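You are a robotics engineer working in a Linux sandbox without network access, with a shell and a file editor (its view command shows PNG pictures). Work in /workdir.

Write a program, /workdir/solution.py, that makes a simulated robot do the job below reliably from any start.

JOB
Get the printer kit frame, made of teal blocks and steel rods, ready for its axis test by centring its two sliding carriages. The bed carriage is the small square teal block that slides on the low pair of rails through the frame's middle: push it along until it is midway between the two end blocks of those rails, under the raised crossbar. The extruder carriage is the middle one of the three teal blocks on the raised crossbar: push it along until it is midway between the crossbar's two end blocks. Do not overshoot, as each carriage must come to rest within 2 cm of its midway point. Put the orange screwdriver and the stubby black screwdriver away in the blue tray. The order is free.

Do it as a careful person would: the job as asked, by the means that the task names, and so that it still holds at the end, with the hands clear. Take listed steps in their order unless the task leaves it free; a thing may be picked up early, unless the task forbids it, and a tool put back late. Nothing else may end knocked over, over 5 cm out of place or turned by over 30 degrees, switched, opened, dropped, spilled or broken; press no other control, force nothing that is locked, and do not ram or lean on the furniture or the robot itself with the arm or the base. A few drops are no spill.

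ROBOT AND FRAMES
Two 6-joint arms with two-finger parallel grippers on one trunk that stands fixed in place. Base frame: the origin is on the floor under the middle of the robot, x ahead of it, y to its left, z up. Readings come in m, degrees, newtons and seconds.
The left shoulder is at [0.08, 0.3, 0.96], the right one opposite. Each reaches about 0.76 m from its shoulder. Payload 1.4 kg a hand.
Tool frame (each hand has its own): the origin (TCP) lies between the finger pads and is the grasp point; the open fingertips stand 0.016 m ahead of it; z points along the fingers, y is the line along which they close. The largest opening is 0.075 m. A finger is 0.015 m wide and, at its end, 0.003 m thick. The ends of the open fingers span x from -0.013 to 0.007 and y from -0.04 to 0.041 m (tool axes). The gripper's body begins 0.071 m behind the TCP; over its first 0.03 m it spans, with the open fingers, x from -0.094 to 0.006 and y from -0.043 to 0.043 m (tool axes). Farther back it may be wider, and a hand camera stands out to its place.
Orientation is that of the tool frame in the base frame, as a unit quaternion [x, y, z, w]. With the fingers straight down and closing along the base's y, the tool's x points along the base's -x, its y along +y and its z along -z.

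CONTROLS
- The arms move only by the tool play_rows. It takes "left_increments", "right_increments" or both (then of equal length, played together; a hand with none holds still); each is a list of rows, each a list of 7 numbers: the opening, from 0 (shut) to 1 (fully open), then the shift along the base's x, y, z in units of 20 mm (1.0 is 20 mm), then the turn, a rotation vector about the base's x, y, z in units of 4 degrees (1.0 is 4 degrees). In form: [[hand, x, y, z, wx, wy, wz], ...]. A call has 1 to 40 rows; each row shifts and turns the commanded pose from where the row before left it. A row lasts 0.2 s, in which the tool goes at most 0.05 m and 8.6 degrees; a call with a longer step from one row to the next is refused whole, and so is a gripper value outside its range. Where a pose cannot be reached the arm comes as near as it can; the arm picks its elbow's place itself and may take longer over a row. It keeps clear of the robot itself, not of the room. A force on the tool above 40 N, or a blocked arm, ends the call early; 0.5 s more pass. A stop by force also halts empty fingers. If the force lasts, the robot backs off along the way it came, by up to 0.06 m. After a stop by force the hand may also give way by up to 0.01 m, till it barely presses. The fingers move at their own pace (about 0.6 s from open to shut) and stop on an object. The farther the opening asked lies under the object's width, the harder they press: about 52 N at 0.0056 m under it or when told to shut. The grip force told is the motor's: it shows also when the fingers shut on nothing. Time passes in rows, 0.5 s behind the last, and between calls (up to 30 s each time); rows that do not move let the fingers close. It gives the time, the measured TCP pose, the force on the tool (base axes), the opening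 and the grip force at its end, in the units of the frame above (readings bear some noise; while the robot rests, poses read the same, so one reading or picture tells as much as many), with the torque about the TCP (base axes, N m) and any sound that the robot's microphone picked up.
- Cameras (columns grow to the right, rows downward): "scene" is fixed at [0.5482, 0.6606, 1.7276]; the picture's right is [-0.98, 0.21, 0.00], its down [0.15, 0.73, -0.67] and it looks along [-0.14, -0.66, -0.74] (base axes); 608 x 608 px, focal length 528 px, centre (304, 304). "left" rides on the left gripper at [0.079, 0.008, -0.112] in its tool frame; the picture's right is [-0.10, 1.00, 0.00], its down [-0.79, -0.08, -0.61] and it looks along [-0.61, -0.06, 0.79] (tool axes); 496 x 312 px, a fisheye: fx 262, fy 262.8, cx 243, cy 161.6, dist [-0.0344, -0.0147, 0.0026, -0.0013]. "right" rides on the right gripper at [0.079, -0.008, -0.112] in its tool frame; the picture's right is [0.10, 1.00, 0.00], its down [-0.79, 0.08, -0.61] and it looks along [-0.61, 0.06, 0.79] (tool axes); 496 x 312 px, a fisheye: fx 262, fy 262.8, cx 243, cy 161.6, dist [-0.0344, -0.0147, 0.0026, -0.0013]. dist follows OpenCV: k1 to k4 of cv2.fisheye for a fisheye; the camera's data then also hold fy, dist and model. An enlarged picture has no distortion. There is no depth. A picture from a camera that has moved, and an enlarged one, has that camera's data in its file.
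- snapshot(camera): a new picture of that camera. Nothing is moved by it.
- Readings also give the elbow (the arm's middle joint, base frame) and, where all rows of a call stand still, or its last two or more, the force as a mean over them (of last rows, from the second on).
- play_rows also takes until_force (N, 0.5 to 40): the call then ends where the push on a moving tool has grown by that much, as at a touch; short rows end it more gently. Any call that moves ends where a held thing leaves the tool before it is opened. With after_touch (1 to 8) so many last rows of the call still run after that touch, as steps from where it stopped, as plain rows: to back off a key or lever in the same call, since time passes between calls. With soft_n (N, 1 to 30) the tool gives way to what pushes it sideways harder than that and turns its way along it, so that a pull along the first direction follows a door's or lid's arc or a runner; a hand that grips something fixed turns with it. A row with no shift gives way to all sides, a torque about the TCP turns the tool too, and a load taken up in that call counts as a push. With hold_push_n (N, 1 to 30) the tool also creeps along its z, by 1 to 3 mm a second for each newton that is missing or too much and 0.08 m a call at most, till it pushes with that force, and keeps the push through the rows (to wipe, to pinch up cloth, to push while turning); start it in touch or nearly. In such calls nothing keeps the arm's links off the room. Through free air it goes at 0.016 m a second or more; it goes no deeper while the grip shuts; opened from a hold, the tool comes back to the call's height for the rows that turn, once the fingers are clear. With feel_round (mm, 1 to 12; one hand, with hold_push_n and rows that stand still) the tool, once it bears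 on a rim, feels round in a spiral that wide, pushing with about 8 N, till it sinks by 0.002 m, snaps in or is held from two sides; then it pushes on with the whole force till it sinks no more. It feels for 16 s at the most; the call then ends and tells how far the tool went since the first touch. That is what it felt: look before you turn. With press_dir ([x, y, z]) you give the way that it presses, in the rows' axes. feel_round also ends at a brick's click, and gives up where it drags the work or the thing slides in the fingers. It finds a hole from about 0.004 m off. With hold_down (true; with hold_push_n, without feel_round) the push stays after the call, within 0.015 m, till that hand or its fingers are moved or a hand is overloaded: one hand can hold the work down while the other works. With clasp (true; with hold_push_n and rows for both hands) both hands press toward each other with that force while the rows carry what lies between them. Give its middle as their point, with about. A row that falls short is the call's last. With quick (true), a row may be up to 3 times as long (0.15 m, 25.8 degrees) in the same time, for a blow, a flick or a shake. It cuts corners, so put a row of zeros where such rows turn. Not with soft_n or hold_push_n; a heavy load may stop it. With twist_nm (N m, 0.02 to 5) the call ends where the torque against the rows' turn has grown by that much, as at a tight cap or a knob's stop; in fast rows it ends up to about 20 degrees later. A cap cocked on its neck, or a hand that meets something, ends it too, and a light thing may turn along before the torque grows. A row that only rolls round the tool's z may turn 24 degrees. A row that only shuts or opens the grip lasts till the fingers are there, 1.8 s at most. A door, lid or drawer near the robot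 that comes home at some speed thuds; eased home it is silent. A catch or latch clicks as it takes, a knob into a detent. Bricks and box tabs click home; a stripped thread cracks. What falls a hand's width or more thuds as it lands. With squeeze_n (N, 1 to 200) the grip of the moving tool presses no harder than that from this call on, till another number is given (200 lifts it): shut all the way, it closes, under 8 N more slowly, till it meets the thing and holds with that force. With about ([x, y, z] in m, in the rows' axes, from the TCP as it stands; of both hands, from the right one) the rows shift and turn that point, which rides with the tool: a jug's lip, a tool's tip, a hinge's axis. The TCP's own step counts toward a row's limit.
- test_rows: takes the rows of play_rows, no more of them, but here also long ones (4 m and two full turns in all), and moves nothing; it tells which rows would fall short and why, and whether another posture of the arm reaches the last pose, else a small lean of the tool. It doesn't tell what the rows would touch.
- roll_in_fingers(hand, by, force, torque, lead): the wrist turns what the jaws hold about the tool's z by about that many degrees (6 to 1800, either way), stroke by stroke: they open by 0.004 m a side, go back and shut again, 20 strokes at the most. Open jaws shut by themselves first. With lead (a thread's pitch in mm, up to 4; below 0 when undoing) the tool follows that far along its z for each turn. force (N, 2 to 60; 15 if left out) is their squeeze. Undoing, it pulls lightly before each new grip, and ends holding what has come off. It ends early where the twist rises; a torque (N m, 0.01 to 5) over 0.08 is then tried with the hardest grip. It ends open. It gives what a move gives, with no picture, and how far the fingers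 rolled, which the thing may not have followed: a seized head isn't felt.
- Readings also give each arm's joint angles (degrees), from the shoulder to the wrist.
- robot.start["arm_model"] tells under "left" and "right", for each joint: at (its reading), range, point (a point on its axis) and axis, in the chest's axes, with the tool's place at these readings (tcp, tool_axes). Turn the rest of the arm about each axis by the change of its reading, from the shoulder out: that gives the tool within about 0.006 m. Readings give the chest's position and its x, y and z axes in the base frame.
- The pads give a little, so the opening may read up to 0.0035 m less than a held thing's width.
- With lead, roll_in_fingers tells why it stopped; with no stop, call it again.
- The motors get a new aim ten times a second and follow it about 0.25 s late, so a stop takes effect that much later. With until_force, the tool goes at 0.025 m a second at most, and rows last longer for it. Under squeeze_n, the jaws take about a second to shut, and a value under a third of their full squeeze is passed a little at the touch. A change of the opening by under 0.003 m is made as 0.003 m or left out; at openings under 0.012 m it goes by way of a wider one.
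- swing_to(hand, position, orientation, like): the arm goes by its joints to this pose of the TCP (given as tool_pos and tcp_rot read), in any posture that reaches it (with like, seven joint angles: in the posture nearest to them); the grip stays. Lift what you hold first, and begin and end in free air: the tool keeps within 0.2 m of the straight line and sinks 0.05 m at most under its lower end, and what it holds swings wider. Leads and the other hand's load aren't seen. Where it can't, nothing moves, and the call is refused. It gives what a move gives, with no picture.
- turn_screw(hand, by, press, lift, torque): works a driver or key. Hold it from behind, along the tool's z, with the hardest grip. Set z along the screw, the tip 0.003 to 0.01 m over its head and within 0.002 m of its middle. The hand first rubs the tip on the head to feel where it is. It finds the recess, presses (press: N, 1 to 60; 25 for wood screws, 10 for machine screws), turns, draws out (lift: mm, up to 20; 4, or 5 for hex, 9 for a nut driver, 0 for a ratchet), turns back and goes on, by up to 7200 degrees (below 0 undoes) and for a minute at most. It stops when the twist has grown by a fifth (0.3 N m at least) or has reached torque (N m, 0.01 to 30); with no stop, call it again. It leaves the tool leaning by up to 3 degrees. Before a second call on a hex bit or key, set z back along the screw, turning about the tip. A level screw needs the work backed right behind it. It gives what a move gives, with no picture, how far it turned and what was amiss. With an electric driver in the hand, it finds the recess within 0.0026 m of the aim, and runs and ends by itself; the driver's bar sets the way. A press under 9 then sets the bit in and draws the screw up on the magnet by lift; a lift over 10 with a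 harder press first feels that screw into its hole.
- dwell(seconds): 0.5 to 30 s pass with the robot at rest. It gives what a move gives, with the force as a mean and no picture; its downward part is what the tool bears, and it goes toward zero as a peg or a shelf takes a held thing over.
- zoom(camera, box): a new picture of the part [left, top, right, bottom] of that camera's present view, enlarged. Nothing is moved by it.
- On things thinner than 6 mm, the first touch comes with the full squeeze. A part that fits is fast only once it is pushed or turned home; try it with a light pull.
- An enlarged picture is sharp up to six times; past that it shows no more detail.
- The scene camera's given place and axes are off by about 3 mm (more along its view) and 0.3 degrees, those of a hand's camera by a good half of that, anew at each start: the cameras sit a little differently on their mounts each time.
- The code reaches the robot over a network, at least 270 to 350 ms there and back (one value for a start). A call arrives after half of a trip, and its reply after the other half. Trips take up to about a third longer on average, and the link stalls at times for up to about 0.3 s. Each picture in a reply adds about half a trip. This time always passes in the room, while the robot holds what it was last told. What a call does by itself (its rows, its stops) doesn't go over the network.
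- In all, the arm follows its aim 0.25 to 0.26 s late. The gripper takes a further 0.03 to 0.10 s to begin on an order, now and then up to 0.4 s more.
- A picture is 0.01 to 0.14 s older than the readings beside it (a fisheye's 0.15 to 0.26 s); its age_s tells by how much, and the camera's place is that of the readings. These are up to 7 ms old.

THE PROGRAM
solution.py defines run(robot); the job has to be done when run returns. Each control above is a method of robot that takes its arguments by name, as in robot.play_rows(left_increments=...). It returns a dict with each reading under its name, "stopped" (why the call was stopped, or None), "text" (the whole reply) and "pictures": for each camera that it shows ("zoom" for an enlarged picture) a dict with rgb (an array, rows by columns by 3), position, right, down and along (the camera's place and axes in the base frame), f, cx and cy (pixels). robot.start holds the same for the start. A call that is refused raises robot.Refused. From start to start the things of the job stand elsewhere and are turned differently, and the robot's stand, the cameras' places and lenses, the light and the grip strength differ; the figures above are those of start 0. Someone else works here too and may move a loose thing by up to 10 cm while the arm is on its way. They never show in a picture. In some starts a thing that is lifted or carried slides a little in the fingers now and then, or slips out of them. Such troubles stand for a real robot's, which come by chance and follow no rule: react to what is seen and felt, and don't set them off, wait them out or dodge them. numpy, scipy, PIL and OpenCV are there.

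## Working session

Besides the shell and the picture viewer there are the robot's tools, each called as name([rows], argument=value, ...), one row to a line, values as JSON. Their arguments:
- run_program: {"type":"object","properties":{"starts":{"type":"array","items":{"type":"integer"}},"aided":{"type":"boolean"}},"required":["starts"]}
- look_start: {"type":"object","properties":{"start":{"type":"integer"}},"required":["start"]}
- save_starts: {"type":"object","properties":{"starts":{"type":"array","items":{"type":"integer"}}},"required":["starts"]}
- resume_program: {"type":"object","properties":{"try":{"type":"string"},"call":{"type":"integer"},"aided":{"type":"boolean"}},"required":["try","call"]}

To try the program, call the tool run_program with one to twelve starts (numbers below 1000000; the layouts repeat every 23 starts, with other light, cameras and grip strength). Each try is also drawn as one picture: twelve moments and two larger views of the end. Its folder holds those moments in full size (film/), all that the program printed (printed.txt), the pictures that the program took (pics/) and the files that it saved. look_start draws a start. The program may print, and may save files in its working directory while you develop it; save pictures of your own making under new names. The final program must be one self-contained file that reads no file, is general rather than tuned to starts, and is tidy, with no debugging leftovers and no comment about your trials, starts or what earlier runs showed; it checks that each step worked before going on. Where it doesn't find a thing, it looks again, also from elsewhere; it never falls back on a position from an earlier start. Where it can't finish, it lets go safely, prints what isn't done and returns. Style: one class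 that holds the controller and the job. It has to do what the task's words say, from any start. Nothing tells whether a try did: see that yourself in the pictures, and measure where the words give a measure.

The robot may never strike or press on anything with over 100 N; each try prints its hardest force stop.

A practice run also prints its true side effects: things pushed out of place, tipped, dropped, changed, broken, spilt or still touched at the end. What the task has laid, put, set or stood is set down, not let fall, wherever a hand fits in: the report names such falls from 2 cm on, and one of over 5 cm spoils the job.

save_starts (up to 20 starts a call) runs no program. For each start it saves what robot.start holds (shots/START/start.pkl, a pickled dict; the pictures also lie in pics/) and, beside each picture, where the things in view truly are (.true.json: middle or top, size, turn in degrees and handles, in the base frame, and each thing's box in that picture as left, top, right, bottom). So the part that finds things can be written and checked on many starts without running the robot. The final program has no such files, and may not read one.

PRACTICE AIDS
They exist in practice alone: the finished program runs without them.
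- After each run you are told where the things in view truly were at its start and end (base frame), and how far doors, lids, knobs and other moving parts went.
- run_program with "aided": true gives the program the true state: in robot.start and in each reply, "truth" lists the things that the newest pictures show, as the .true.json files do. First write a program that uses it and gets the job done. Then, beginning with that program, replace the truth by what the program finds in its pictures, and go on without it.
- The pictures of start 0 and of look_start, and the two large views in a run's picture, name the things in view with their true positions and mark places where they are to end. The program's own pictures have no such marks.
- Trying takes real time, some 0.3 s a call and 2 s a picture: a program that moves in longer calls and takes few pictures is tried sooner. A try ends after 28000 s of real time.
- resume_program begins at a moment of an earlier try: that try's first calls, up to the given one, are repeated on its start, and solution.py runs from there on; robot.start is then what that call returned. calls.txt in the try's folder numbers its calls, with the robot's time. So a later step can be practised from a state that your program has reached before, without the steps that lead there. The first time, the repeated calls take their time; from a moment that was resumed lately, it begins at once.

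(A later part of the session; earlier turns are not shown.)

```bash
cd /workdir; wc -l src/*.py; cat build.sh; cat src/00_head.py src/10_geometry.py
```

```text
  128 src/00_head.py
   81 src/10_geometry.py
  102 src/20_arm.py
  190 src/30_motion.py
  306 src/40_vision.py
  137 src/50_things.py
  131 src/55_search.py
  127 src/60_push.py
  355 src/70_tools.py
   39 src/80_job.py
    4 src/99_tail.py
 1600 total
#!/bin/bash
# core.py = all parts; solution.py = core + optional dev tail
cd /workdir; cat src/[0-8]*.py > core.py
if [ -n "$1" ]; then cat core.py "$@" > solution.py; else cat core.py src/99_tail.py > solution.py; fi
"""Centre the two carriages of the printer kit frame and put two screwdrivers in the blue tray.

The kit's parts are known by shape only; where they stand is fitted to the camera pictures.
Lengths are in metres and angles in radians unless a name says otherwise.
"""
import contextlib
import itertools

import cv2
import numpy as np
from scipy import linalg, ndimage
from scipy.spatial.transform import Rotation, Slerp

TABLE = 0.74
CLUTTER = TABLE + 0.04      # small things lie about up to this height
WORK, TALL = 0.38, TABLE + 0.25     # farther than this from the work, unknown things may stand up to that height
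UP = np.array([0.0, 0.0, 1.0])
SIDES = ("left", "right")
CORNERS = np.array(list(itertools.product((-1, 1), repeat=3)))

# A box is (middle x, y, z, half size x, y, z, turn about z).  The frame's own x runs along the
# crossbar and its y points to the side with the motors.  Carriages are listed at their midway points.
BLOCKS = np.array([
    [0.0066, -0.0188, 0.8238, 0.0375, 0.0367, 0.0192, 0.053],   # bed carriage
    [0.0103, -0.0119, 1.0313, 0.0376, 0.0230, 0.0369, 0.0],     # extruder carriage
    [-0.0040, 0.1873, 0.8222, 0.0386, 0.0399, 0.0204, 0.052],   # ends of the bed rails
    [0.0174, -0.2249, 0.8239, 0.0361, 0.0430, 0.0176, 0.051],
    [-0.1851, -0.0116, 1.0283, 0.0429, 0.0224, 0.0351, 0.0],    # ends of the crossbar
    [0.2063, -0.0122, 1.0282, 0.0435, 0.0218, 0.0357, 0.0],
    [-0.2026, -0.0349, 1.2133, 0.0187, 0.0382, 0.0390, -0.01],  # tops of the uprights
    [0.2364, -0.0342, 1.2106, 0.0181, 0.0375, 0.0380, 0.0],
    [-0.2013, -0.0323, 0.8165, 0.0182, 0.0381, 0.0398, 0.0],    # bottoms of the uprights
    [0.2380, -0.0356, 0.8186, 0.0183, 0.0380, 0.0390, 0.01],
    [-0.2073, 0.1659, 0.7806, 0.0192, 0.0385, 0.0422, 0.015],   # feet
    [0.2371, 0.1527, 0.7791, 0.0184, 0.0381, 0.0408, 0.037],
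    [-0.1784, -0.2510, 0.7784, 0.0187, 0.0381, 0.0400, 0.023],
    [0.2563, -0.2515, 0.7803, 0.0180, 0.0373, 0.0400, 0.035],
])
FITTINGS = np.array([
    [0.0135, 0.0355, 1.0244, 0.0285, 0.0275, 0.0290, 0.0],      # extruder motor
    [0.0103, -0.0120, 1.0764, 0.0050, 0.0050, 0.0100, 0.0],     # extruder screw
    [-0.1900, 0.0320, 1.0295, 0.0280, 0.0245, 0.0280, 0.0],     # crossbar motor
    [-0.0040, 0.1950, 0.7830, 0.0280, 0.0280, 0.0200, 0.052],   # bed motor
    [-0.1730, -0.0330, 0.8150, 0.0120, 0.0220, 0.0220, 0.0],    # motors of the uprights
    [0.1980, -0.0330, 0.8150, 0.0230, 0.0220, 0.0220, 0.0],
    [-0.2010, -0.0335, 1.0350, 0.0070, 0.0270, 0.2300, 0.0],    # uprights
    [0.2370, -0.0335, 1.0350, 0.0070, 0.0270, 0.2300, 0.0],
    [-0.2010, -0.0540, 1.0285, 0.0120, 0.0150, 0.0300, 0.0],    # their sleeves
    [0.2370, -0.0540, 1.0285, 0.0120, 0.0150, 0.0300, 0.0],
    [0.0170, -0.0110, 1.2430, 0.2200, 0.0060, 0.0060, 0.0],     # top rod
    [0.0110, -0.0135, 1.0285, 0.1600, 0.0060, 0.0260, 0.0],     # crossbar
    [0.0069, -0.0202, 0.8240, 0.0260, 0.1700, 0.0060, 0.052],   # bed rails
    [-0.0060, 0.2330, 0.8210, 0.0150, 0.0100, 0.0050, 0.052],   # belt screws
    [0.0100, 0.1725, 0.8110, 0.2860, 0.0045, 0.0045, -0.011],   # cross rods
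    [0.0380, -0.2400, 0.8110, 0.2400, 0.0060, 0.0045, 0.0],
    [-0.1950, -0.0450, 0.7970, 0.0060, 0.1800, 0.0060, 0.056],  # side rods
    [0.2460, -0.0450, 0.7970, 0.0060, 0.1800, 0.0060, 0.056],
    [-0.1900, 0.0350, 0.9150, 0.0100, 0.0150, 0.0900, 0.0],     # hanging motor lead
])
# rides: the boxes that slide with it.  part and size: the middle (from the block's) and half size of what is
# pushed.  touch: the point of the shut fingers that is aimed at the height and depth of aim on that part.
CARRIAGES = {
    "bed carriage": dict(
        index=0, ends=[2, 3], rides=[0], axis=np.array([-0.052, 0.9986, 0.0]), travel=0.125,
        part=np.zeros(3), size=BLOCKS[0, 3:6], aim=np.array([0.0, 0.0, 0.007]),
        touch=np.array([-0.003, 0.0, 0.016]), dips=range(35, 71, 7), with_tips=True),
    "extruder carriage": dict(
        index=1, ends=[4, 5], rides=[len(BLOCKS), 1, len(BLOCKS) + 1], axis=np.array([1.0, 0.0, 0.0]), travel=0.11,
        part=np.array([0.003, 0.047, -0.006]), size=np.array([0.030, 0.0275, 0.008]), aim=np.array([0.0, 0.0275, 0.0]),
        touch=np.array([0.007, 0.0, -0.012]), dips=range(-8, 25, 8), with_tips=False),
}
ROUNDING = 0.004

# profile: (distance from the butt, radius).  hold: the best grip point, which a screwdriver's pose refers to.
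# grips: how far from there it may be gripped.  handle: the length that has the colour.  certain: how well it
# must have fitted some view before it is gripped, since other things have that colour too.
SCREWDRIVERS = {
    "orange screwdriver": dict(
        profile=np.array([(0.0, 0.0055), (0.0035, 0.0075), (0.018, 0.0082), (0.035, 0.0076), (0.050, 0.005),
                          (0.057, 0.0058), (0.065, 0.003), (0.066, 0.002), (0.112, 0.002)]),
        hold=0.028, grips=np.array([-0.01, 0.0, 0.01, 0.05, 0.07]), colour="orange", handle=0.0535, certain=0.6),
    "stubby black screwdriver": dict(
        profile=np.array([(0.0, 0.010), (0.003, 0.0118), (0.016, 0.0128), (0.028, 0.0114), (0.039, 0.009),
                          (0.046, 0.0095), (0.054, 0.0035), (0.056, 0.0022), (0.072, 0.0022)]),
        hold=0.019, grips=np.array([-0.008, 0.0, 0.008, 0.026, 0.046]), colour="dark", handle=0.054, certain=0.72),
}
CELL = 0.001                # of the maps in which screwdrivers are sought
FAINT = 32                  # a faint edge's change of log brightness for each metre
RIM_PROBES = 60
TRAY = np.array([0.065, 0.060, 0.014])    # half size
TRAY_WALL, TRAY_FLOOR = 0.003, 0.004
TRAY_NAME = "blue tray"

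# The robot's own stand: the plate that bears the arms, its column and the mast.
STAND = np.array([
    [0.04, 0.0, 0.82, 0.122, 0.433, 0.032, 0.0],
    [0.0, 0.0, 0.40, 0.08, 0.08, 0.41, 0.0],
    [0.0, 0.0, 1.25, 0.04, 0.04, 0.38, 0.0],
])
PEDESTAL = 0.073            # the radius of an arm's foot
# Balls round a hand, in the tool's axes, that the robot itself keeps off its stand and the arms' feet.
GUARDED = np.array([(0.0, -0.036, 0.009, 0.015), (0.0, 0.036, 0.009, 0.015), (-0.038, 0.0, -0.068, 0.066),
                    (0.083, 0.0, -0.12, 0.025), (-0.039, 0.0, -0.153, 0.042)])
LITTER = np.array([[0.0, 0.0, TABLE, 2.0, 2.0, 0.02, 0.0]])    # the flat things that may lie anywhere
FINGERTIP_BALLS = 12
FINGER_BALLS = 24
UPPER_ARM_BALLS = 7
JOINT_WEIGHTS = np.array([1.3, 1.3, 1.1, 0.7, 0.5, 0.35])    # roughly how far each joint sweeps the hand
# An arm's bias is what its six joints' readings and its base's place are off by: how much that may be at
# first, and how much it may change from one look or posture to the next.
BIAS_DOUBT = np.diag([0.008, 0.008, 0.010, 0.045, 0.020, 0.035, 0.008, 0.005, 0.005]) ** 2
BIAS_DRIFT = np.diag([0.002, 0.002, 0.002, 0.005, 0.005, 0.005, 0.0015, 0.0015, 0.0015]) ** 2
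SCENE_DOUBT = np.diag([0.004, 0.004, 0.004, 0.003, 0.003, 0.003]) ** 2    # of the scene camera's turn and place
HOVER = 0.06                # how far above a grasp the hand stops to look
CARRY = 0.042               # how high a screwdriver is carried where nothing is in the way
LANE = 0.012                # the spacing of the ways by which it may be carried
STROKE = 0.0375             # of each finger
SNUG, RELEASE = 0.002, 0.004    # how far each finger stands off a screwdriver just before gripping, and to let go
TOUCH = 3                   # newtons with which a hand feels for the table or the tray's floor
LEANS = np.radians(list(itertools.product((0, -20, 20), (0, -14, 14), [0])))    # of a hand that lays one down
PARKED = np.radians([90, 7, 104, 69, 0, 0])     # the left arm's joints, swung out of the way
HAND_EYE = np.array([0.079, 0.0, -0.112])       # a hand camera's place in the tool's axes
HAND_GAZE = np.array([-0.35, 0.0, 0.937])       # the middle of what it sees past the fingers
RUN_UP = 0.014              # the gap between fingers and carriage before a push
CENTRED = 0.008             # a carriage this near its midway point is left alone
TOLERATED = 0.016           # and this near it is in place, even allowing for the cameras' error
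SURE, LIKELY = 0.67, 0.47   # how well a shape must fit: to be believed anywhere, or where it is expected
LOOKS, ATTEMPTS = 14, 8      # at most, for one search and for one screwdriver


class Unfinished(Exception):
    """A step of the job could not be done."""


class PrinterKitJob:
    """The controller for both arms, the picture fitting and the job itself."""

    def __init__(self, robot):
        self.robot = robot
        self.state = dict(robot.start)
        self.random = np.random.default_rng(0)
        self.arms = {side: self.arm_geometry(side) for side in SIDES}
        self.grip = {side: 1.0 for side in SIDES}
        self.guard = 0.008                                    # the gap to leave between guarded balls and stand
        self.hold = None                                      # how a hand holds a screwdriver, while it does
        self.bias = {side: np.zeros(9) for side in SIDES}
        self.bias_doubt = {side: BIAS_DOUBT for side in SIDES}
        self.frame = None                                     # x, y and turn of the printer frame
        self.slid = np.zeros(2)                               # each carriage's way from its midway point
        self.scene_error = np.zeros(6)                        # the scene camera's turn and shift
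        self.poses = {}                                       # where the screwdrivers and the tray are known to be
        self.hints = {}                                       # roughly where a thing is to be sought
        self.certain = set()                                  # the screwdrivers that have been seen beyond doubt
        self.decoys = []                                      # where something else was taken for one

    # ---------------------------------------------------------------- geometry

    @staticmethod
    def turn(axis, angle):
        """Rotation matrices about one axis, for one angle or many."""
        return Rotation.from_rotvec(np.multiply.outer(angle, axis)).as_matrix()

    @staticmethod
    def unit(vectors):
        return vectors / np.maximum(np.linalg.norm(vectors, axis=-1, keepdims=True), 1e-9)

    @staticmethod
    def spin(points, angle):
        """Points turned about the z axis."""
        x, y, z = np.moveaxis(np.asarray(points, float), -1, 0)
        c, s = np.cos(angle), np.sin(angle)
        return np.stack(np.broadcast_arrays(c * x - s * y, s * x + c * y, z), -1)

    def placed(self, points, pose):
        """Points of a thing that stands at pose (x, y, turn)."""
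        return self.spin(points, pose[2]) + [pose[0], pose[1], 0.0]

    def frame_boxes(self, frame=None, slid=None):
        """The frame's blocks, then its fittings, in the base's axes."""
        frame = self.frame if frame is None else frame
        slid = self.slid if slid is None else slid
        boxes = np.vstack([BLOCKS, FITTINGS])
        for carriage in CARRIAGES.values():
            boxes[carriage["rides"], :3] += slid[carriage["index"]] * carriage["axis"]
        boxes[:, :3] = self.placed(boxes[:, :3], frame)
        boxes[:, 6] += frame[2]
        return boxes

    @staticmethod
    def box_distance(points, boxes):
        """Signed distance from each point to the nearest box."""
        x, y, z = np.moveaxis(points, -1, 0)
        nearest = np.full(x.shape, np.inf)
        for cx, cy, cz, hx, hy, hz, angle in boxes:
            c, s = np.cos(angle), np.sin(angle)
            dx, dy = x - cx, y - cy
            a, b, h = np.abs(c * dx + s * dy) - hx, np.abs(c * dy - s * dx) - hy, np.abs(z - cz) - hz
            outside = np.sqrt(np.maximum(a, 0) ** 2 + np.maximum(b, 0) ** 2 + np.maximum(h, 0) ** 2)
            nearest = np.minimum(nearest, outside + np.minimum(np.maximum(np.maximum(a, b), h), 0))
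        return nearest

    def ray_entry(self, eye, points, boxes):
        """Where the ray to each point enters each box, as a part of its length (inf for a miss)."""
        start = self.spin(eye - boxes[:, :3], -boxes[:, 6])
        way = self.spin((points - eye)[:, None], -boxes[:, 6])
        way[np.abs(way) < 1e-9] = 1e-9
        low, high = (-boxes[:, 3:6] - start) / way, (boxes[:, 3:6] - start) / way
        enter, leave = np.minimum(low, high).max(-1), np.maximum(low, high).min(-1)
        return np.where((enter < leave) & (leave > 0), enter, np.inf)
```

```bash
cd /workdir; cat src/20_arm.py src/30_motion.py
```

```text
    # ---------------------------------------------------------------- the arms' shape and reach

    def arm_geometry(self, side):
        """Link lengths and joint limits of one arm, with both arms' angles counted the same way."""
        model = self.robot.start["arm_model"][side]
        base, shoulder, _, elbow, wrist, tilt, roll = np.array(model["point"])
        axes = np.array(model["tool_axes"]).T
        centre = roll + axes[:, 2] * ((tilt - roll) @ axes[:, 2])
        sense = np.sign(model["axis"][0][2])
        signs, zero = np.array([sense, 1, 1, 1, sense, sense]), np.array([0, 0, 0, 0, 90.0, 0])
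        limits = np.delete(model["range"], 2, axis=0) - zero[:, None]
        forearm = wrist - elbow
        return dict(
            base=np.array([base[0], base[1], shoulder[2]]) + self.robot.start["chest position"],
            lead=np.linalg.norm((shoulder - base)[:2]), upper=np.linalg.norm(elbow - shoulder),
            fore=np.linalg.norm(forearm), link=np.linalg.norm(centre - wrist),
            crank=np.radians(model["at"][1] + model["at"][3]) - np.arctan2(np.hypot(*forearm[:2]), forearm[2]),
            tcp=axes.T @ (model["tcp"] - centre), signs=signs, zero=zero,
            limits=np.sort(np.radians(limits * signs[:, None]), axis=1))

    def joints(self, side):
        arm = self.arms[side]
        return np.radians((np.delete(self.state[side + "_joint angles"], 2) - arm["zero"]) * arm["signs"])

    def skeleton(self, side, q, bias):
        """Shoulder, elbow, wrist and wrist centre, the wrist's axes and the tool's pose for rows of joints."""
        arm, q = self.arms[side], q + bias[..., :6]
        x_axis, y_axis = np.eye(3)[:2]
        heading = self.turn(UP, q[:, 0])
        out = heading[:, :, 0]

        def link(length, pitch):
            return length * (np.sin(pitch)[:, None] * out + np.cos(pitch)[:, None] * UP)

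        pitch = q[:, 1:4].sum(1)
        shoulder = arm["base"] + bias[..., 6:] + arm["lead"] * out
        elbow = shoulder + link(arm["upper"], q[:, 1])
        wrist = elbow + link(arm["fore"], q[:, 1] + q[:, 2] - arm["crank"])
        centre = wrist + link(arm["link"], pitch)
        wrist_axes = heading @ self.turn(y_axis, pitch)
        axes = wrist_axes @ self.turn(x_axis, q[:, 4]) @ self.turn(UP, q[:, 5])
        return dict(shoulder=shoulder, elbow=elbow, wrist=wrist, centre=centre, wrist_axes=wrist_axes,
                    fore_axes=heading @ self.turn(y_axis, q[:, 1] + q[:, 2]),
                    tcp=centre + axes @ arm["tcp"], axes=axes)

    def bias_effect(self, side):
        """How the tool's turn and place change with each part of an arm's bias."""
        part = self.skeleton(side, self.joints(side), self.bias[side] + 1e-4 * np.eye(10, 9, -1))
        turns = Rotation.from_matrix(part["axes"][1:] @ part["axes"][0].T).as_rotvec()
        return np.c_[turns, part["tcp"][1:] - part["tcp"][0]].T / 1e-4

    def reach(self, side, tcp, axes):
        """Joints for true tool poses, and how far each set keeps from limits and full stretch (below 0: too far)."""
        arm, bias = self.arms[side], self.bias[side]
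        tcp, axes = np.reshape(tcp, (-1, 3)), np.reshape(axes, (-1, 3, 3))
        centre = tcp - axes @ arm["tcp"] - arm["base"] - bias[6:]
        heading = np.arctan2(centre[:, 1], centre[:, 0])
        local = self.turn(UP, -heading) @ axes
        pitch = np.arctan2(local[:, 0, 2], local[:, 2, 2]) % (2 * np.pi)
        tilt = -np.arcsin(np.clip(local[:, 1, 2], -1, 1))
        roll = np.arctan2(local[:, 1, 0], local[:, 1, 1])
        radius = np.hypot(centre[:, 0], centre[:, 1])
        out = radius - arm["lead"] - arm["link"] * np.sin(pitch)
        up = centre[:, 2] - arm["link"] * np.cos(pitch)
        cosine = (out ** 2 + up ** 2 - arm["upper"] ** 2 - arm["fore"] ** 2) / (2 * arm["upper"] * arm["fore"])
        bend = np.arccos(np.clip(cosine, -1, 1))
        lift = np.arctan2(out, up) - np.arctan2(arm["fore"] * np.sin(bend), arm["upper"] + arm["fore"] * np.cos(bend))
        q = np.stack([heading, lift, bend + arm["crank"], pitch - lift - bend - arm["crank"], tilt, roll], 1) - bias[:6]
        slack = np.minimum(q - arm["limits"][:, 0], arm["limits"][:, 1] - q).min(1)
        return q, np.minimum.reduce([slack, bend - 0.25, 4 * (radius - 0.08), 1.3 - np.abs(q[:, 4])])

    @staticmethod
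    def hand_balls(grip):
        """Balls (x, y, z, radius) that cover the hand in the tool's axes, the fingers' lower halves first."""
        half = STROKE * grip
        low = [(-0.007, 0.0015, 0.011, 0.005), (0.002, 0.0015, 0.011, 0.005), (-0.013, 0.003, -0.002, 0.007),
               (0.0, 0.003, -0.002, 0.007), (-0.020, 0.005, -0.018, 0.009), (-0.002, 0.005, -0.018, 0.009)]
        high = [(-0.030, 0.007, -0.036, 0.011), (-0.004, 0.008, -0.036, 0.011), (-0.055, 0.009, -0.055, 0.013),
                (-0.030, 0.011, -0.058, 0.014), (-0.006, 0.011, -0.058, 0.014), (-0.084, 0.008, -0.068, 0.012)]
        balls = [(x, sign * (half + y), z, r) for x, y, z, r in low + high for sign in (-1, 1)]
        balls += [(x, y, -0.086, 0.018) for x in (-0.078, -0.055, -0.032, -0.010) for y in (-0.028, 0.0, 0.028)]
        balls += [(-0.044, 0.0, z, 0.031) for z in (-0.115, -0.14, -0.165, -0.19)]
        balls += [(x, 0.0, -0.135 + 0.1 * x, 0.012) for x in (0.0, 0.02, 0.04, 0.06)]
        return np.array(balls + [(-0.085, 0.0, -0.108, 0.016), (0.089, 0.0, -0.123, 0.022)])

    def arm_balls(self, side, q, grip):
        """Middles and radii of balls that cover what a hand holds, the hand and the arm, and where the arm's begin."""
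        part = self.skeleton(side, q, self.bias[side])
        hand = self.hand_balls(grip)
        if self.hold and self.hold["side"] == side:
            hand = np.vstack([self.hold["balls"], hand])
        middles = [part["tcp"][:, None] + hand[:, :3] @ part["axes"].transpose(0, 2, 1)]
        back = part["fore_axes"][:, :, 0]
        links = [(part["centre"] - 0.072 * part["wrist_axes"][:, :, 0], 0.038),
                 ((part["centre"] + part["wrist"]) / 2 - 0.04 * part["wrist_axes"][:, :, 0], 0.03),
                 (part["wrist"], 0.042)]
        knee = part["elbow"] - 0.06 * back + 0.04 * part["fore_axes"][:, :, 2]
        links += [(part["wrist"] + t * (knee - part["wrist"]), 0.036) for t in np.linspace(0.17, 1, 6)]
        links += [(part["elbow"] + t * (part["shoulder"] - part["elbow"]), 0.042) for t in np.linspace(0, 1.2, 7)]
        middles.append(np.stack([middle for middle, _ in links], 1))
        return np.concatenate(middles, 1), np.r_[hand[:, 3], [radius for _, radius in links]], len(hand)

    # ---------------------------------------------------------------- keeping clear

    def beyond_work(self, points):
        """How far points lie outside the stretch of table between the arms' bases and the frame."""
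        gaps = []
        for arm in self.arms.values():
            way, offsets = self.frame[:2] - arm["base"][:2], points[..., :2] - arm["base"][:2]
            gaps.append(np.linalg.norm(offsets - np.clip(offsets @ way / (way @ way), 0, 1)[..., None] * way, axis=-1))
        return np.minimum(*gaps) - WORK

    def guarded_gap(self, side, q):
        """How far a hand is from where the robot, going by its readings, would halt it near its own body."""
        part = self.skeleton(side, q, np.zeros(9))
        balls = part["tcp"][:, None] + GUARDED[:, :3] @ part["axes"].transpose(0, 2, 1)
        feet = [np.linalg.norm((balls - arm["base"])[..., :2], axis=2) - PEDESTAL for arm in self.arms.values()]
        return (np.minimum.reduce([self.box_distance(balls, STAND), *feet]) - GUARDED[:, 3]).min(1) - self.guard

    def clearance(self, side, q, grip=None, boxes=None, skip=0, down=False):
        """The least gap between the arm and everything known, for each row of joints.

        The first skip balls of the hand may touch the work.  With down, the fingers may reach the table.
        """
        grip = self.grip[side] if grip is None else grip
        boxes = self.frame_boxes() if boxes is None else boxes
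        q = np.reshape(q, (-1, 6))
        balls, radii, hand = self.arm_balls(side, q, grip)
        room = self.box_distance(balls, boxes) - radii
        floors = np.full(len(radii), CLUTTER)
        if down:
            floors[:hand] = TABLE + 0.015
            floors[:hand - len(self.hand_balls(grip)) + FINGER_BALLS] = 0.0
        room = np.minimum(room, balls[..., 2] - radii - floors)
        room = np.minimum(room, np.maximum(balls[..., 2] - TALL, -self.beyond_work(balls)) - radii)
        stand = self.box_distance(balls[:, :-UPPER_ARM_BALLS], STAND) - radii[:-UPPER_ARM_BALLS]
        other = self.other(side)
        others, other_radii, _ = self.arm_balls(other, self.joints(other)[None], self.grip[other])
        stout = other_radii > 0.015
        gaps = [room[:, skip:].min(1), stand.min(1), self.guarded_gap(side, q)]
        for middle, radius in zip(others[0, stout], other_radii[stout]):
            gaps.append((np.linalg.norm(balls - middle, axis=2) - radii).min(1) - radius - 0.02)
        for index in range(-UPPER_ARM_BALLS + 1, 0):
            own = np.linalg.norm(balls[:, :hand] - balls[:, index, None], axis=2) - radii[:hand]
            gaps.append(own.min(1) - radii[index] + 0.01)
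        return np.minimum.reduce(gaps)

    @staticmethod
    def other(side):
        return SIDES[1 - SIDES.index(side)]

    @staticmethod
    def between(start, end, step=0.035):
        """Rows of joints from just after start to end."""
        count = int(np.linalg.norm((end - start) * JOINT_WEIGHTS) / step) + 1
        return start + np.linspace(0, 1, count + 1)[1:, None] * (end - start)

    def route(self, side, goal, margin=0.035):
        """Joint waypoints to goal that keep a margin, or what room there is near the two ends; None if none."""
        start = self.joints(side)
        ends = np.array([start, goal])
        room = self.clearance(side, ends) - 0.002

        def free(first, last):
            path = self.between(first, last)
            away = np.linalg.norm((path[:, None] - ends) * JOINT_WEIGHTS, axis=2)
            need = np.minimum((room + 0.04 * np.maximum(away - 0.05, 0)).min(1), margin)
            return bool((self.clearance(side, path) >= need).all())

        path = [start, goal] if free(start, goal) else self.search_route(side, ends, free)
        if path is None:
            return None
        for _ in range(40 * (len(path) > 2)):
            first, last = np.sort(self.random.choice(len(path) - 1, 2, replace=False))
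            cut = [path[i] + self.random.random() * (path[i + 1] - path[i]) for i in (first, last)]
            if free(*cut):
                path = path[:first + 1] + cut + path[last + 1:]
        return path

    def search_route(self, side, ends, free):
        """Grow a tree of free moves from each end until they meet, the hand staying near and above both ends."""
        tcps = self.skeleton(side, ends, self.bias[side])["tcp"]
        limits = self.arms[side]["limits"]
        low, high = limits[:, 0] + 0.1, limits[:, 1] - 0.1
        low[[0, 1]], high[0] = (ends[:, 0].min() - 0.3, -1.0), ends[:, 0].max() + 0.3
        samples = self.random.uniform(low, high, (20000, 6))
        part = self.skeleton(side, samples, self.bias[side])
        near = ((part["tcp"] > tcps.min(0) - [0.2, 0.15, 0.0]) & (part["tcp"] < tcps.max(0) + [0.1, 0.15, 0.3])).all(1)
        near &= self.reach(side, part["tcp"], part["axes"])[1] > 0.05
        samples = samples[near][:1500]
        samples = samples[self.clearance(side, samples) > 0.02]
        trees = [[[ends[0]]], [[ends[1]]]]

        def nearest(tree, q):
            return min(tree, key=lambda branch: np.linalg.norm((branch[-1] - q) * JOINT_WEIGHTS))

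        for count, sample in enumerate(samples):
            own, other = trees[count % 2], trees[1 - count % 2]
            branch = nearest(own, sample)
            step = sample - branch[-1]
            new = branch[-1] + step * min(1, 0.4 / np.linalg.norm(step * JOINT_WEIGHTS))
            if free(branch[-1], new):
                own.append(branch + [new])
                across = nearest(other, new)
                if free(new, across[-1]):
                    path = own[-1] + across[::-1]
                    return path[::-1] if count % 2 else path
        return None

    # ---------------------------------------------------------------- moving

    def read_pose(self, side):
        return (np.array(self.state[side + "_tool_pos"]),
                Rotation.from_quat(self.state[side + "_tcp_rot"]).as_matrix())

    def pose(self, side):
        """Where the tool truly is, as far as the looks so far tell."""
        tcp, axes = self.read_pose(side)
        part = self.skeleton(side, self.joints(side), np.outer([0, 1], self.bias[side]))
        return tcp + part["tcp"][1] - part["tcp"][0], axes @ part["axes"][0].T @ part["axes"][1]

    def play(self, side, rows, **options):
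        """Play rows on one arm; returns why they ended early, or None."""
        for first in range(0, len(rows), 40):
            chunk = np.asarray(rows[first:first + 40], float).tolist()
            try:
                self.state.update(self.robot.play_rows(**{side + "_increments": chunk}, **options))
            except self.robot.Refused as refusal:
                return f"refused: {refusal}"
            if self.state["stopped"]:
                return self.state["stopped"]
        return None

    def follow(self, side, tcps, axes, speed, **options):
        """Take the tool through poses as they are read, gathering and losing speed gently."""
        tcp, now = self.read_pose(side)
        tcps, turns = np.vstack([tcp, tcps]), Rotation.from_matrix(np.concatenate([[now], axes]))
        angles = (turns[1:] * turns[:-1].inv()).magnitude()
        lengths = np.maximum(np.linalg.norm(np.diff(tcps, axis=0), axis=1), 0.25 * angles) + 1e-9
        marks = np.r_[0, np.cumsum(lengths)]
        count = int(marks[-1] / (0.2 * speed)) + 2
        pace = np.minimum(np.minimum(np.arange(count), np.arange(count)[::-1]) + 1, 2)
        stops = np.minimum(np.r_[0, np.cumsum(pace)] / pace.sum(), 1) * marks[-1]
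        points = np.stack([np.interp(stops, marks, tcps[:, i]) for i in range(3)], 1)
        turned = Slerp(marks, turns)(stops)
        rows = np.c_[np.full(count, self.grip[side]), np.diff(points, axis=0) / 0.02,
                     (turned[1:] * turned[:-1].inv()).as_rotvec(degrees=True) / 4]
        return self.play(side, rows, **options)

    def glide(self, side, tcp, axes=None, speed=0.08, **options):
        """A straight move to a true pose; without axes the tool keeps its turn."""
        (read_tcp, read_axes), (true_tcp, true_axes) = self.read_pose(side), self.pose(side)
        axes = read_axes if axes is None else axes @ true_axes.T @ read_axes
        return self.follow(side, [tcp - true_tcp + read_tcp], [axes], speed, **options)

    def settle(self, side, tcp, axes, rounds=3):
        """Glide to a true pose and take up what the soft joints leave over."""
        for _ in range(rounds):
            stopped = self.glide(side, tcp, axes)
            if stopped:
                raise Unfinished(f"the {side} hand was stopped ({stopped})")
            if np.linalg.norm(self.pose(side)[0] - tcp) < 0.002:
                return

    def sweep(self, side, path):
        """Take an arm through rows of joints."""
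        part = self.skeleton(side, path, np.zeros(9))
        self.bias_doubt[side] = self.bias_doubt[side] + BIAS_DRIFT
        stopped = self.follow(side, part["tcp"], part["axes"], 0.14)
        if stopped:
            raise Unfinished(f"the {side} arm was stopped on its way ({stopped})")

    def travel(self, side, goal):
        """Go to a set of joints by a way that keeps clear of everything known."""
        for margin in (0.035, 0.022, 0.012):
            path = self.route(side, goal, margin)
            if path is not None:
                self.sweep(side, np.vstack([self.between(*leg) for leg in zip(path, path[1:])]))
                return
        raise Unfinished(f"the {side} arm has no clear way")

    def park(self, *sides):
        """Swing arms out beside the stand, clear of the work and of the scene camera's view."""
        for side in sides:
            goal = PARKED * [np.sign(self.arms[side]["base"][1]), 1, 1, 1, 1, 1]
            if np.abs(self.joints(side) - goal).max() > 0.2:
                self.travel(side, goal)

    def set_grip(self, side, grip):
        self.grip[side] = grip
        self.play(side, [[grip, 0, 0, 0, 0, 0, 0]] * 2)
```

```bash
cd /workdir; cat src/50_things.py src/55_search.py src/80_job.py src/99_tail.py
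```

```text
    # ---------------------------------------------------------------- finding the screwdrivers and the tray

    def plan_view(self, view, images, height, spot, reach, cell):
        """The images on a level square round spot as seen from above, nan where hidden, and the square's corner."""
        count = 4 * int(reach / cell / 2)
        corner = spot[:2] - cell * count / 2
        coarse = corner + cell * (4 * np.indices((count // 4,) * 2).reshape(2, -1).T + 1.5)
        boxes = self.frame_boxes() + np.r_[0, 0, 0, np.full(3, 0.002), 0]
        seen = self.in_sight(view, np.c_[coarse, np.full(len(coarse), height)], boxes)
        seen = seen.reshape(count // 4, -1).repeat(4, 0).repeat(4, 1)
        maps = [self.top_view(view, image, height, corner, seen.shape, cell) for image in images]
        return [np.where(seen, one, np.nan) for one in maps], corner

    def tool_maps(self, view, tool, height, spot, reach):
        """Maps round spot of a screwdriver's colour, of its slope and of how all edges lie, and their corner.

        Directions are complex numbers; that of an edge is squared, so that it is the same whichever side is darker.
        """
        red, green, blue = np.moveaxis(np.log(view["rgb"].astype(np.float32) + 12), -1, 0)
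        (colour, *channels), corner = self.plan_view(
            view, [view[tool["colour"]], green, 1.5 * (red - green), 1.5 * (blue - green)], height, spot, reach, CELL)

        def blurred(values, width):
            return ndimage.gaussian_filter(values, width, radius=2)

        def slope(values):
            along_x, along_y = np.gradient(values, CELL)
            return along_x + 1j * along_y

        squares = np.array([slope(blurred(values, width)) ** 2 for values, width in zip(channels, (0.6, 1.0, 1.0))])
        edges = blurred(squares.sum(0), 0.9) * (blurred(np.abs(squares).sum(0), 0.9) + FAINT ** 2) ** -1
        return colour, slope(colour) * np.hypot(np.abs(slope(colour)), FAINT) ** -1, edges, corner

    def tool_probes(self, tool, slant):
        """Points round a handle's outline, their normals, and points along and beside the shaft, from the grip point.

        All are complex numbers on the level of the screwdriver's axis.  slant is the sideways run of the line
        of sight for each unit of its drop, in the screwdriver's own axes.
        """
        along = np.arange(0, tool["handle"], 0.001)
        round_it = np.linspace(0, 2 * np.pi, 24, endpoint=False)
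        disc = np.sin(round_it) * slant + np.cos(round_it) * 1j
        discs = (np.interp(along, *tool["profile"].T)[:, None] * disc + along[:, None] - tool["hold"]).ravel()
        hull = cv2.convexHull(np.c_[discs.real, discs.imag].astype(np.float32) / CELL)[:, 0] @ [CELL, CELL * 1j]
        hull = np.roll(hull, -hull.real.argmin())
        hull = np.r_[hull, hull[0]]
        marks = np.r_[0, np.cumsum(np.abs(np.diff(hull)))]
        rim = np.interp((np.arange(RIM_PROBES) / RIM_PROBES - 1 / 12) % 1 * marks[-1], marks, hull)
        normals = 1j * (np.roll(rim, 1) - np.roll(rim, -1))
        first, last = tool["profile"][-2:, 0] - tool["hold"]
        shaft = np.linspace(min(max(rim.real.max(), first) + 0.002, last - 0.004), last - 0.002, 10)
        beside = np.linspace(rim.real.max() + 0.002, last + 0.01, 8)[:, None] + [-0.01j, -0.006j, 0.006j, 0.01j]
        return rim, normals / np.abs(normals), shaft + np.resize([0.0015j, -0.0015j], 10), beside.ravel()

    @staticmethod
    def known_mean(values, otherwise=0.0, weight=0.25):
        """The mean of the last axis, in which each unknown value counts, with a small weight, as otherwise."""
        weights = np.where(np.isfinite(values), 1.0, weight)
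        return (np.nan_to_num(values, nan=otherwise) * weights).sum(-1) / weights.sum(-1)

    def tool_fit(self, maps, tool, slant, poses):
        """How well a screwdriver fits the maps at each pose.

        Its handle has a closed outline and its shaft two edges.  Unlike a bundle of cable, it has nothing
        else of its colour behind the butt or beside the shaft.  A grazing view counts for less.
        """
        (colour, slope, edges, corner), (rim, normals, shaft, beside) = maps, self.tool_probes(tool, slant)
        heading = np.exp(1j * poses[:, 2:])

        def at(values, points):
            cells = ((poses[:, :2] - corner) @ [[1], [1j]] + heading * points) / CELL + 0.5 + 0.5j
            return values[tuple(part.astype(int).clip(0, len(values) - 1) for part in (cells.real, cells.imag))]

        handle = self.known_mean(at(colour, (rim - 0.004 * normals)[::3]), weight=1e-6)[:, None]
        inward = -(at(slope, rim) * (normals * heading).conj()).real
        aligned = (at(edges, rim) * (normals * heading).conj() ** 2).real
        sixths = np.sort(self.known_mean(aligned.reshape(len(poses), 6, -1), 0.45, 1.0))
        shape = (0.22 * self.known_mean(inward * np.abs(inward)) + 0.18 * self.known_mean(aligned)
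                 + 0.2 * sixths[:, :2].mean(1) + 0.18 * np.isfinite(aligned).mean(1)
                 - 0.15 * self.known_mean((at(edges, shaft) * heading.conj() ** 2).real))
        behind = (rim + np.outer([0.005, 0.011, 0.017], normals))[:, :RIM_PROBES // 6:2].ravel()
        alike = [self.known_mean(np.clip(1 + (at(colour, points) - handle) / 0.35, 0, 1), 0.2) for points in (beside, behind)]
        clutter = 0.35 * self.known_mean(np.abs(at(edges, beside)), 0.3) + 0.33 * alike[0] + 0.4 * alike[1]
        return 0.2 + shape - clutter - 0.14 * max(abs(slant) - 1, 0)

    def find_tool(self, view, tool, spot, reach):
        """The pose within reach of spot at which a screwdriver best fits the view, and how well (about 0 to 1)."""
        height = TABLE + self.radius(tool)
        maps = self.tool_maps(view, tool, height, spot, reach + 0.09)
        colour, corner = maps[0], maps[-1]

        def best_of(poses, near):
            slant = (near[:2] - view["eye"][:2]) @ [1, 1j] / (view["eye"][2] - height) * np.exp(-1j * near[2])
            merits = self.tool_fit(maps, tool, slant, poses)
            return poses[merits.argmax()], merits.max()

        steps = np.arange(-reach, reach, 0.003)
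        places = spot[:2] + np.array(list(itertools.product(steps, steps)))
        stands_out = np.nan_to_num(colour - ndimage.grey_opening(np.nan_to_num(colour, nan=-9), 45)) > 0.25
        places = places[ndimage.maximum_filter(stands_out, 11)[tuple(((places - corner) / CELL).astype(int).T)]]
        farthest = max(1.7 * (view["eye"][2] - height), np.linalg.norm(spot[:2] - view["eye"][:2]) + 0.02)
        places = places[np.linalg.norm(places - view["eye"][:2], axis=1) < farthest]
        fits = []
        for tile in np.unique(places // 0.08, axis=0):
            near = places[(places // 0.08 == tile).all(1)]
            fits += [best_of(np.c_[near, np.full(len(near), angle)], np.r_[near.mean(0), angle])
                     for angle in np.radians(np.arange(0, 360, 10))]
        stencil = np.array(list(itertools.product(range(-2, 3), repeat=3))) * [0.001, 0.001, 0.04]
        for count, size in ((16, 1.2), (8, 0.8), (4, 0.4)):
            fits = [best_of(pose + size * stencil, pose) for pose, _ in sorted(fits, key=lambda fit: -fit[1])[:count]]
        return max(fits, key=lambda fit: fit[1], default=(None, 0.0))

    @staticmethod
    def tray_box(pose):
        return np.r_[pose[:2], TABLE + TRAY[2], TRAY, pose[2]][None]

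    def find_tray(self, view, spot, reach):
        """The tray's pose within reach of spot, how well its outline fits (0 to 1) and that fit."""
        cell, border = 0.004, 25
        (blue,), corner = self.plan_view(view, [view["blue"]], TABLE + TRAY[2], spot, reach + border * cell, cell)
        x, y = cell * (np.indices((2 * border + 1,) * 2) - border)
        guesses = []
        for angle in np.radians(np.arange(0, 180, 10)):
            beyond = (np.abs(self.spin(np.stack([x, y, x], -1), -angle)[..., :2]) - TRAY[:2] - 0.004).max(-1)
            shape = (beyond < 0) - 1.0 * (np.abs(beyond - 0.008) < 0.008)
            match = cv2.filter2D(np.nan_to_num(blue - 0.4), -1, shape)[border:-border, border:-border]
            place = corner + cell * (border + np.array(np.unravel_index(match.argmax(), match.shape)))
            guesses.append((match.max(), *place, angle))
        fits = []
        for quarter in (0, np.pi / 2):
            guess = np.array(max(guesses)[1:]) + [0, 0, quarter]
            fit = self.fit_boxes(
                view, "blue", lambda change: np.vstack([self.tray_box(guess + change), self.frame_boxes()]),
                1, [0.03, 0.03, 0.3], (0.02, 0.014, 0.01, 0.006, 0.004, 0.003))
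            fits.append((guess + fit["change"], fit["met"] / (0.75 * fit["due"] + 18), fit))
        return max(fits, key=lambda fit: fit[1])

    # ---------------------------------------------------------------- searching the table

    def find(self, view, name, spot, reach):
        """The pose at which the named thing best fits a view near spot, how well, and the tray's fit."""
        if name == TRAY_NAME:
            return self.find_tray(view, spot, reach)
        return *self.find_tool(view, SCREWDRIVERS[name], spot, reach), None

    def credit(self, name, pose):
        """How much more, or less, a find at pose deserves to be believed for what is known already."""
        if pose is None:
            return 0.0
        if name in self.poses and np.hypot(*(pose - self.poses[name])[:2]) < 0.03:
            return SURE - LIKELY + 0.15 * self.in_tray(name)
        if name in self.certain:
            return 0.08 * self.bump(pose, self.hints[name], 0.12)
        return -0.15 * sum(self.bump(pose, decoy, 0.04) for decoy in self.decoys)

    def spot(self, view, name, spot):
        """Seek a thing in a view, where it is expected and then round spot; its best pose and that pose's merit.

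        A pose that is sure enough is noted; what lies in the tray goes along with the tray.
        """
        expected = self.poses.get(name)
        finds = [] if expected is None else [self.find(view, name, expected, 0.02)]
        if not finds or finds[0][1] < SURE:
            finds.append(self.find(view, name, spot, 0.14))
        pose, fitness, fit = max(finds, key=lambda found: found[1] + self.credit(name, found[0]))
        merit = fitness + self.credit(name, pose)
        if merit > SURE:
            if name == TRAY_NAME:
                self.take_over(view, fit)
                for inside in filter(self.in_tray, SCREWDRIVERS):
                    self.poses[inside] = self.poses[inside] + (pose - expected) * [1, 1, 0]
            elif fitness > SCREWDRIVERS[name]["certain"]:
                self.certain.add(name)
            self.poses[name] = self.hints[name] = pose
        return pose, merit

    def in_tray(self, name):
        """Whether both ends of a screwdriver are known to lie within the tray."""
        if name == TRAY_NAME or name not in self.poses or TRAY_NAME not in self.poses:
            return False
        ends = self.placed(self.tool_balls(SCREWDRIVERS[name])[[0, -1], :3], self.poses[name]) + (TABLE + 0.01) * UP
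        return bool((self.box_distance(ends, self.tray_box(self.poses[TRAY_NAME])) < 0).all())

    def table_cells(self, name):
        """Points of the table within reach, and how likely the named thing is to lie at each."""
        cells = np.array(list(itertools.product(np.arange(0.17, 0.75, 0.02), np.arange(-0.7, 0.71, 0.02), [TABLE + 0.01])))
        near = np.min([np.hypot(*(cells - arm["base"]).T[:2]) for arm in self.arms.values()], axis=0) < 0.66
        cells = cells[near & (self.beyond_work(cells) < 0)]
        gap = self.box_distance(cells, self.frame_boxes()[2:len(BLOCKS)])
        inside = (np.abs(self.spin(cells - np.r_[self.frame[:2], 0], -self.frame[2])[:, :2]) < 0.2).all(1)
        chance = np.exp(-gap / 0.12) * (gap > 0.01) * np.where(inside, 0.2, 1.0)
        if name in self.hints:
            chance = 0.02 * chance + self.bump(cells, self.hints[name], 0.07)
        for decoy in self.decoys:
            chance *= 1 - 0.9 * self.bump(cells, decoy, 0.05)
        return cells, chance

    @staticmethod
    def bump(cells, spot, width):
        return np.exp(-((cells[..., :2] - spot[:2]) ** 2).sum(-1) / (2 * width ** 2))

    @staticmethod
    def likeliest_square(cells, chance, reach):
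        """The middle of the square of cells with the greatest chance, and which cells lie in it."""
        within = (np.abs(cells[:, None, :2] - cells[:, :2]) < reach).all(2)
        best = (within @ chance).argmax()
        return cells[best], within[best]

    def vantage(self, cells, chance, sides, least_dip):
        """The arm and joints from which a hand camera sees the likeliest cells, and those cells."""
        boxes, options, count = self.frame_boxes(), [], 3000
        for side in sides:
            axes = Rotation.from_euler("ZYZ", self.random.uniform((0, 90 + least_dip, 0), (360, 180, 360), (count, 3)), degrees=True).as_matrix()
            eyes = cells[self.random.choice(len(cells), count, p=chance / chance.sum())]
            eyes = eyes - self.random.uniform(0.21, 0.3, (count, 1)) * (axes @ HAND_GAZE)
            joints, slack = self.reach(side, eyes - axes @ HAND_EYE, axes)
            able = np.flatnonzero(slack > 0.2)
            for pick in able[self.clearance(side, joints[able]) > 0.04][:120]:
                sight = (cells - eyes[pick]) @ axes[pick]
                seen = (self.unit(sight * [1, 0.45, 1]) @ HAND_GAZE > 0.965) & (np.linalg.norm(sight, axis=1) < 0.33)
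                seen[seen] = self.ray_entry(eyes[pick], cells[seen], boxes).min(1) > 1
                options.append((chance[seen].sum(), side, joints[pick], seen))
        if not options:
            raise Unfinished("no place to look from")
        return max(options, key=lambda option: option[0])[1:]

    def search(self, name):
        """Find a thing on the table: in enlarged scene pictures while they promise enough, then through the hands."""
        if not self.hold:
            self.park(*SIDES)
        cells, chance = self.table_cells(name)
        whole = self.snapshot("scene")
        in_scene = self.in_sight(whole, cells, self.frame_boxes())
        if name == TRAY_NAME:
            chance *= 0.02 + self.sample(whole["blue"], self.project(whole, cells), 0)
        lure = np.ones(len(cells))
        for _ in range(LOOKS):
            spot, square = self.likeliest_square(cells, chance * in_scene, 0.12)
            if (chance * in_scene)[square].sum() > 0.07 * chance.sum():
                view, seen = self.zoom(cells[square], 0.05), square & in_scene
                in_scene &= ~square
            else:
                side, joints, seen = self.vantage(cells, chance * lure, [self.hold["side"]] if self.hold else SIDES, 55)
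                self.park(self.other(side))
                self.travel(side, joints)
                view = self.sight_frame(side)
                spot, square = self.likeliest_square(cells, chance * lure * seen, 0.12)
                in_scene[:] = False
                lure[seen & square] = 1
            pose, merit = self.spot(view, name, spot)
            if merit > SURE:
                return
            chance[seen & square] *= 0.1
            if merit > LIKELY:
                weight = 15 * np.exp((merit - LIKELY) / 0.08) if view["name"] == "scene" else 6
                lure = np.maximum(lure, weight * self.bump(cells, pose, 0.025))
        self.poses.pop(name, None)
        raise Unfinished(f"the {name} was not found")

    def sight(self, side, *names):
        """Look for things below a hand, and search for those it does not see; whether all lay where expected."""
        view, expected = self.sight_frame(side), dict(self.poses)
        missing = [name for name in names if self.spot(view, name, self.hints[name])[1] <= SURE]
        for name in missing:
            self.search(name)
        return not missing and all(name in expected and np.hypot(*(self.poses[name] - expected[name])[:2]) < 0.025
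                                   for name in names)

    # ---------------------------------------------------------------- the job

    def find_frame(self):
        """Find the printer frame and its carriages: with the scene camera, or else with a hand's."""
        for name in ("scene", "scene", *SIDES):
            found = self.locate_frame(self.snapshot(name))
            if found and found["met"] > max(40, 0.4 * found["due"]):
                self.frame, self.slid = found["frame"], found["slid"]
                if name == "scene":
                    self.scene_error = self.scene_error + found["error"]
                return
        raise Unfinished("the printer frame was not found")

    def run(self):
        """Do each step, then go over them all again until a round finds every one in order."""
        try:
            self.find_frame()
        except Unfinished as reason:
            print(f"Nothing is done: {reason}.")
            return
        steps = [(name, self.centre) for name in CARRIAGES] + [(name, self.put_away) for name in SCREWDRIVERS]
        for rounds in range(3):
            undone = {}
            for name, step in steps:
                try:
                    step(name)
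                except Unfinished as reason:
                    undone[name] = reason
            if rounds and not undone:
                break
        try:
            self.park(*SIDES)
        except Unfinished as reason:
            undone["clearing the hands"] = reason
        for name, reason in undone.items():
            print(f"Not done: {name}: {reason}.")
        if not undone:
            print("Both carriages are centred and both screwdrivers lie in the blue tray.")


def run(robot):
    PrinterKitJob(robot).run()
```

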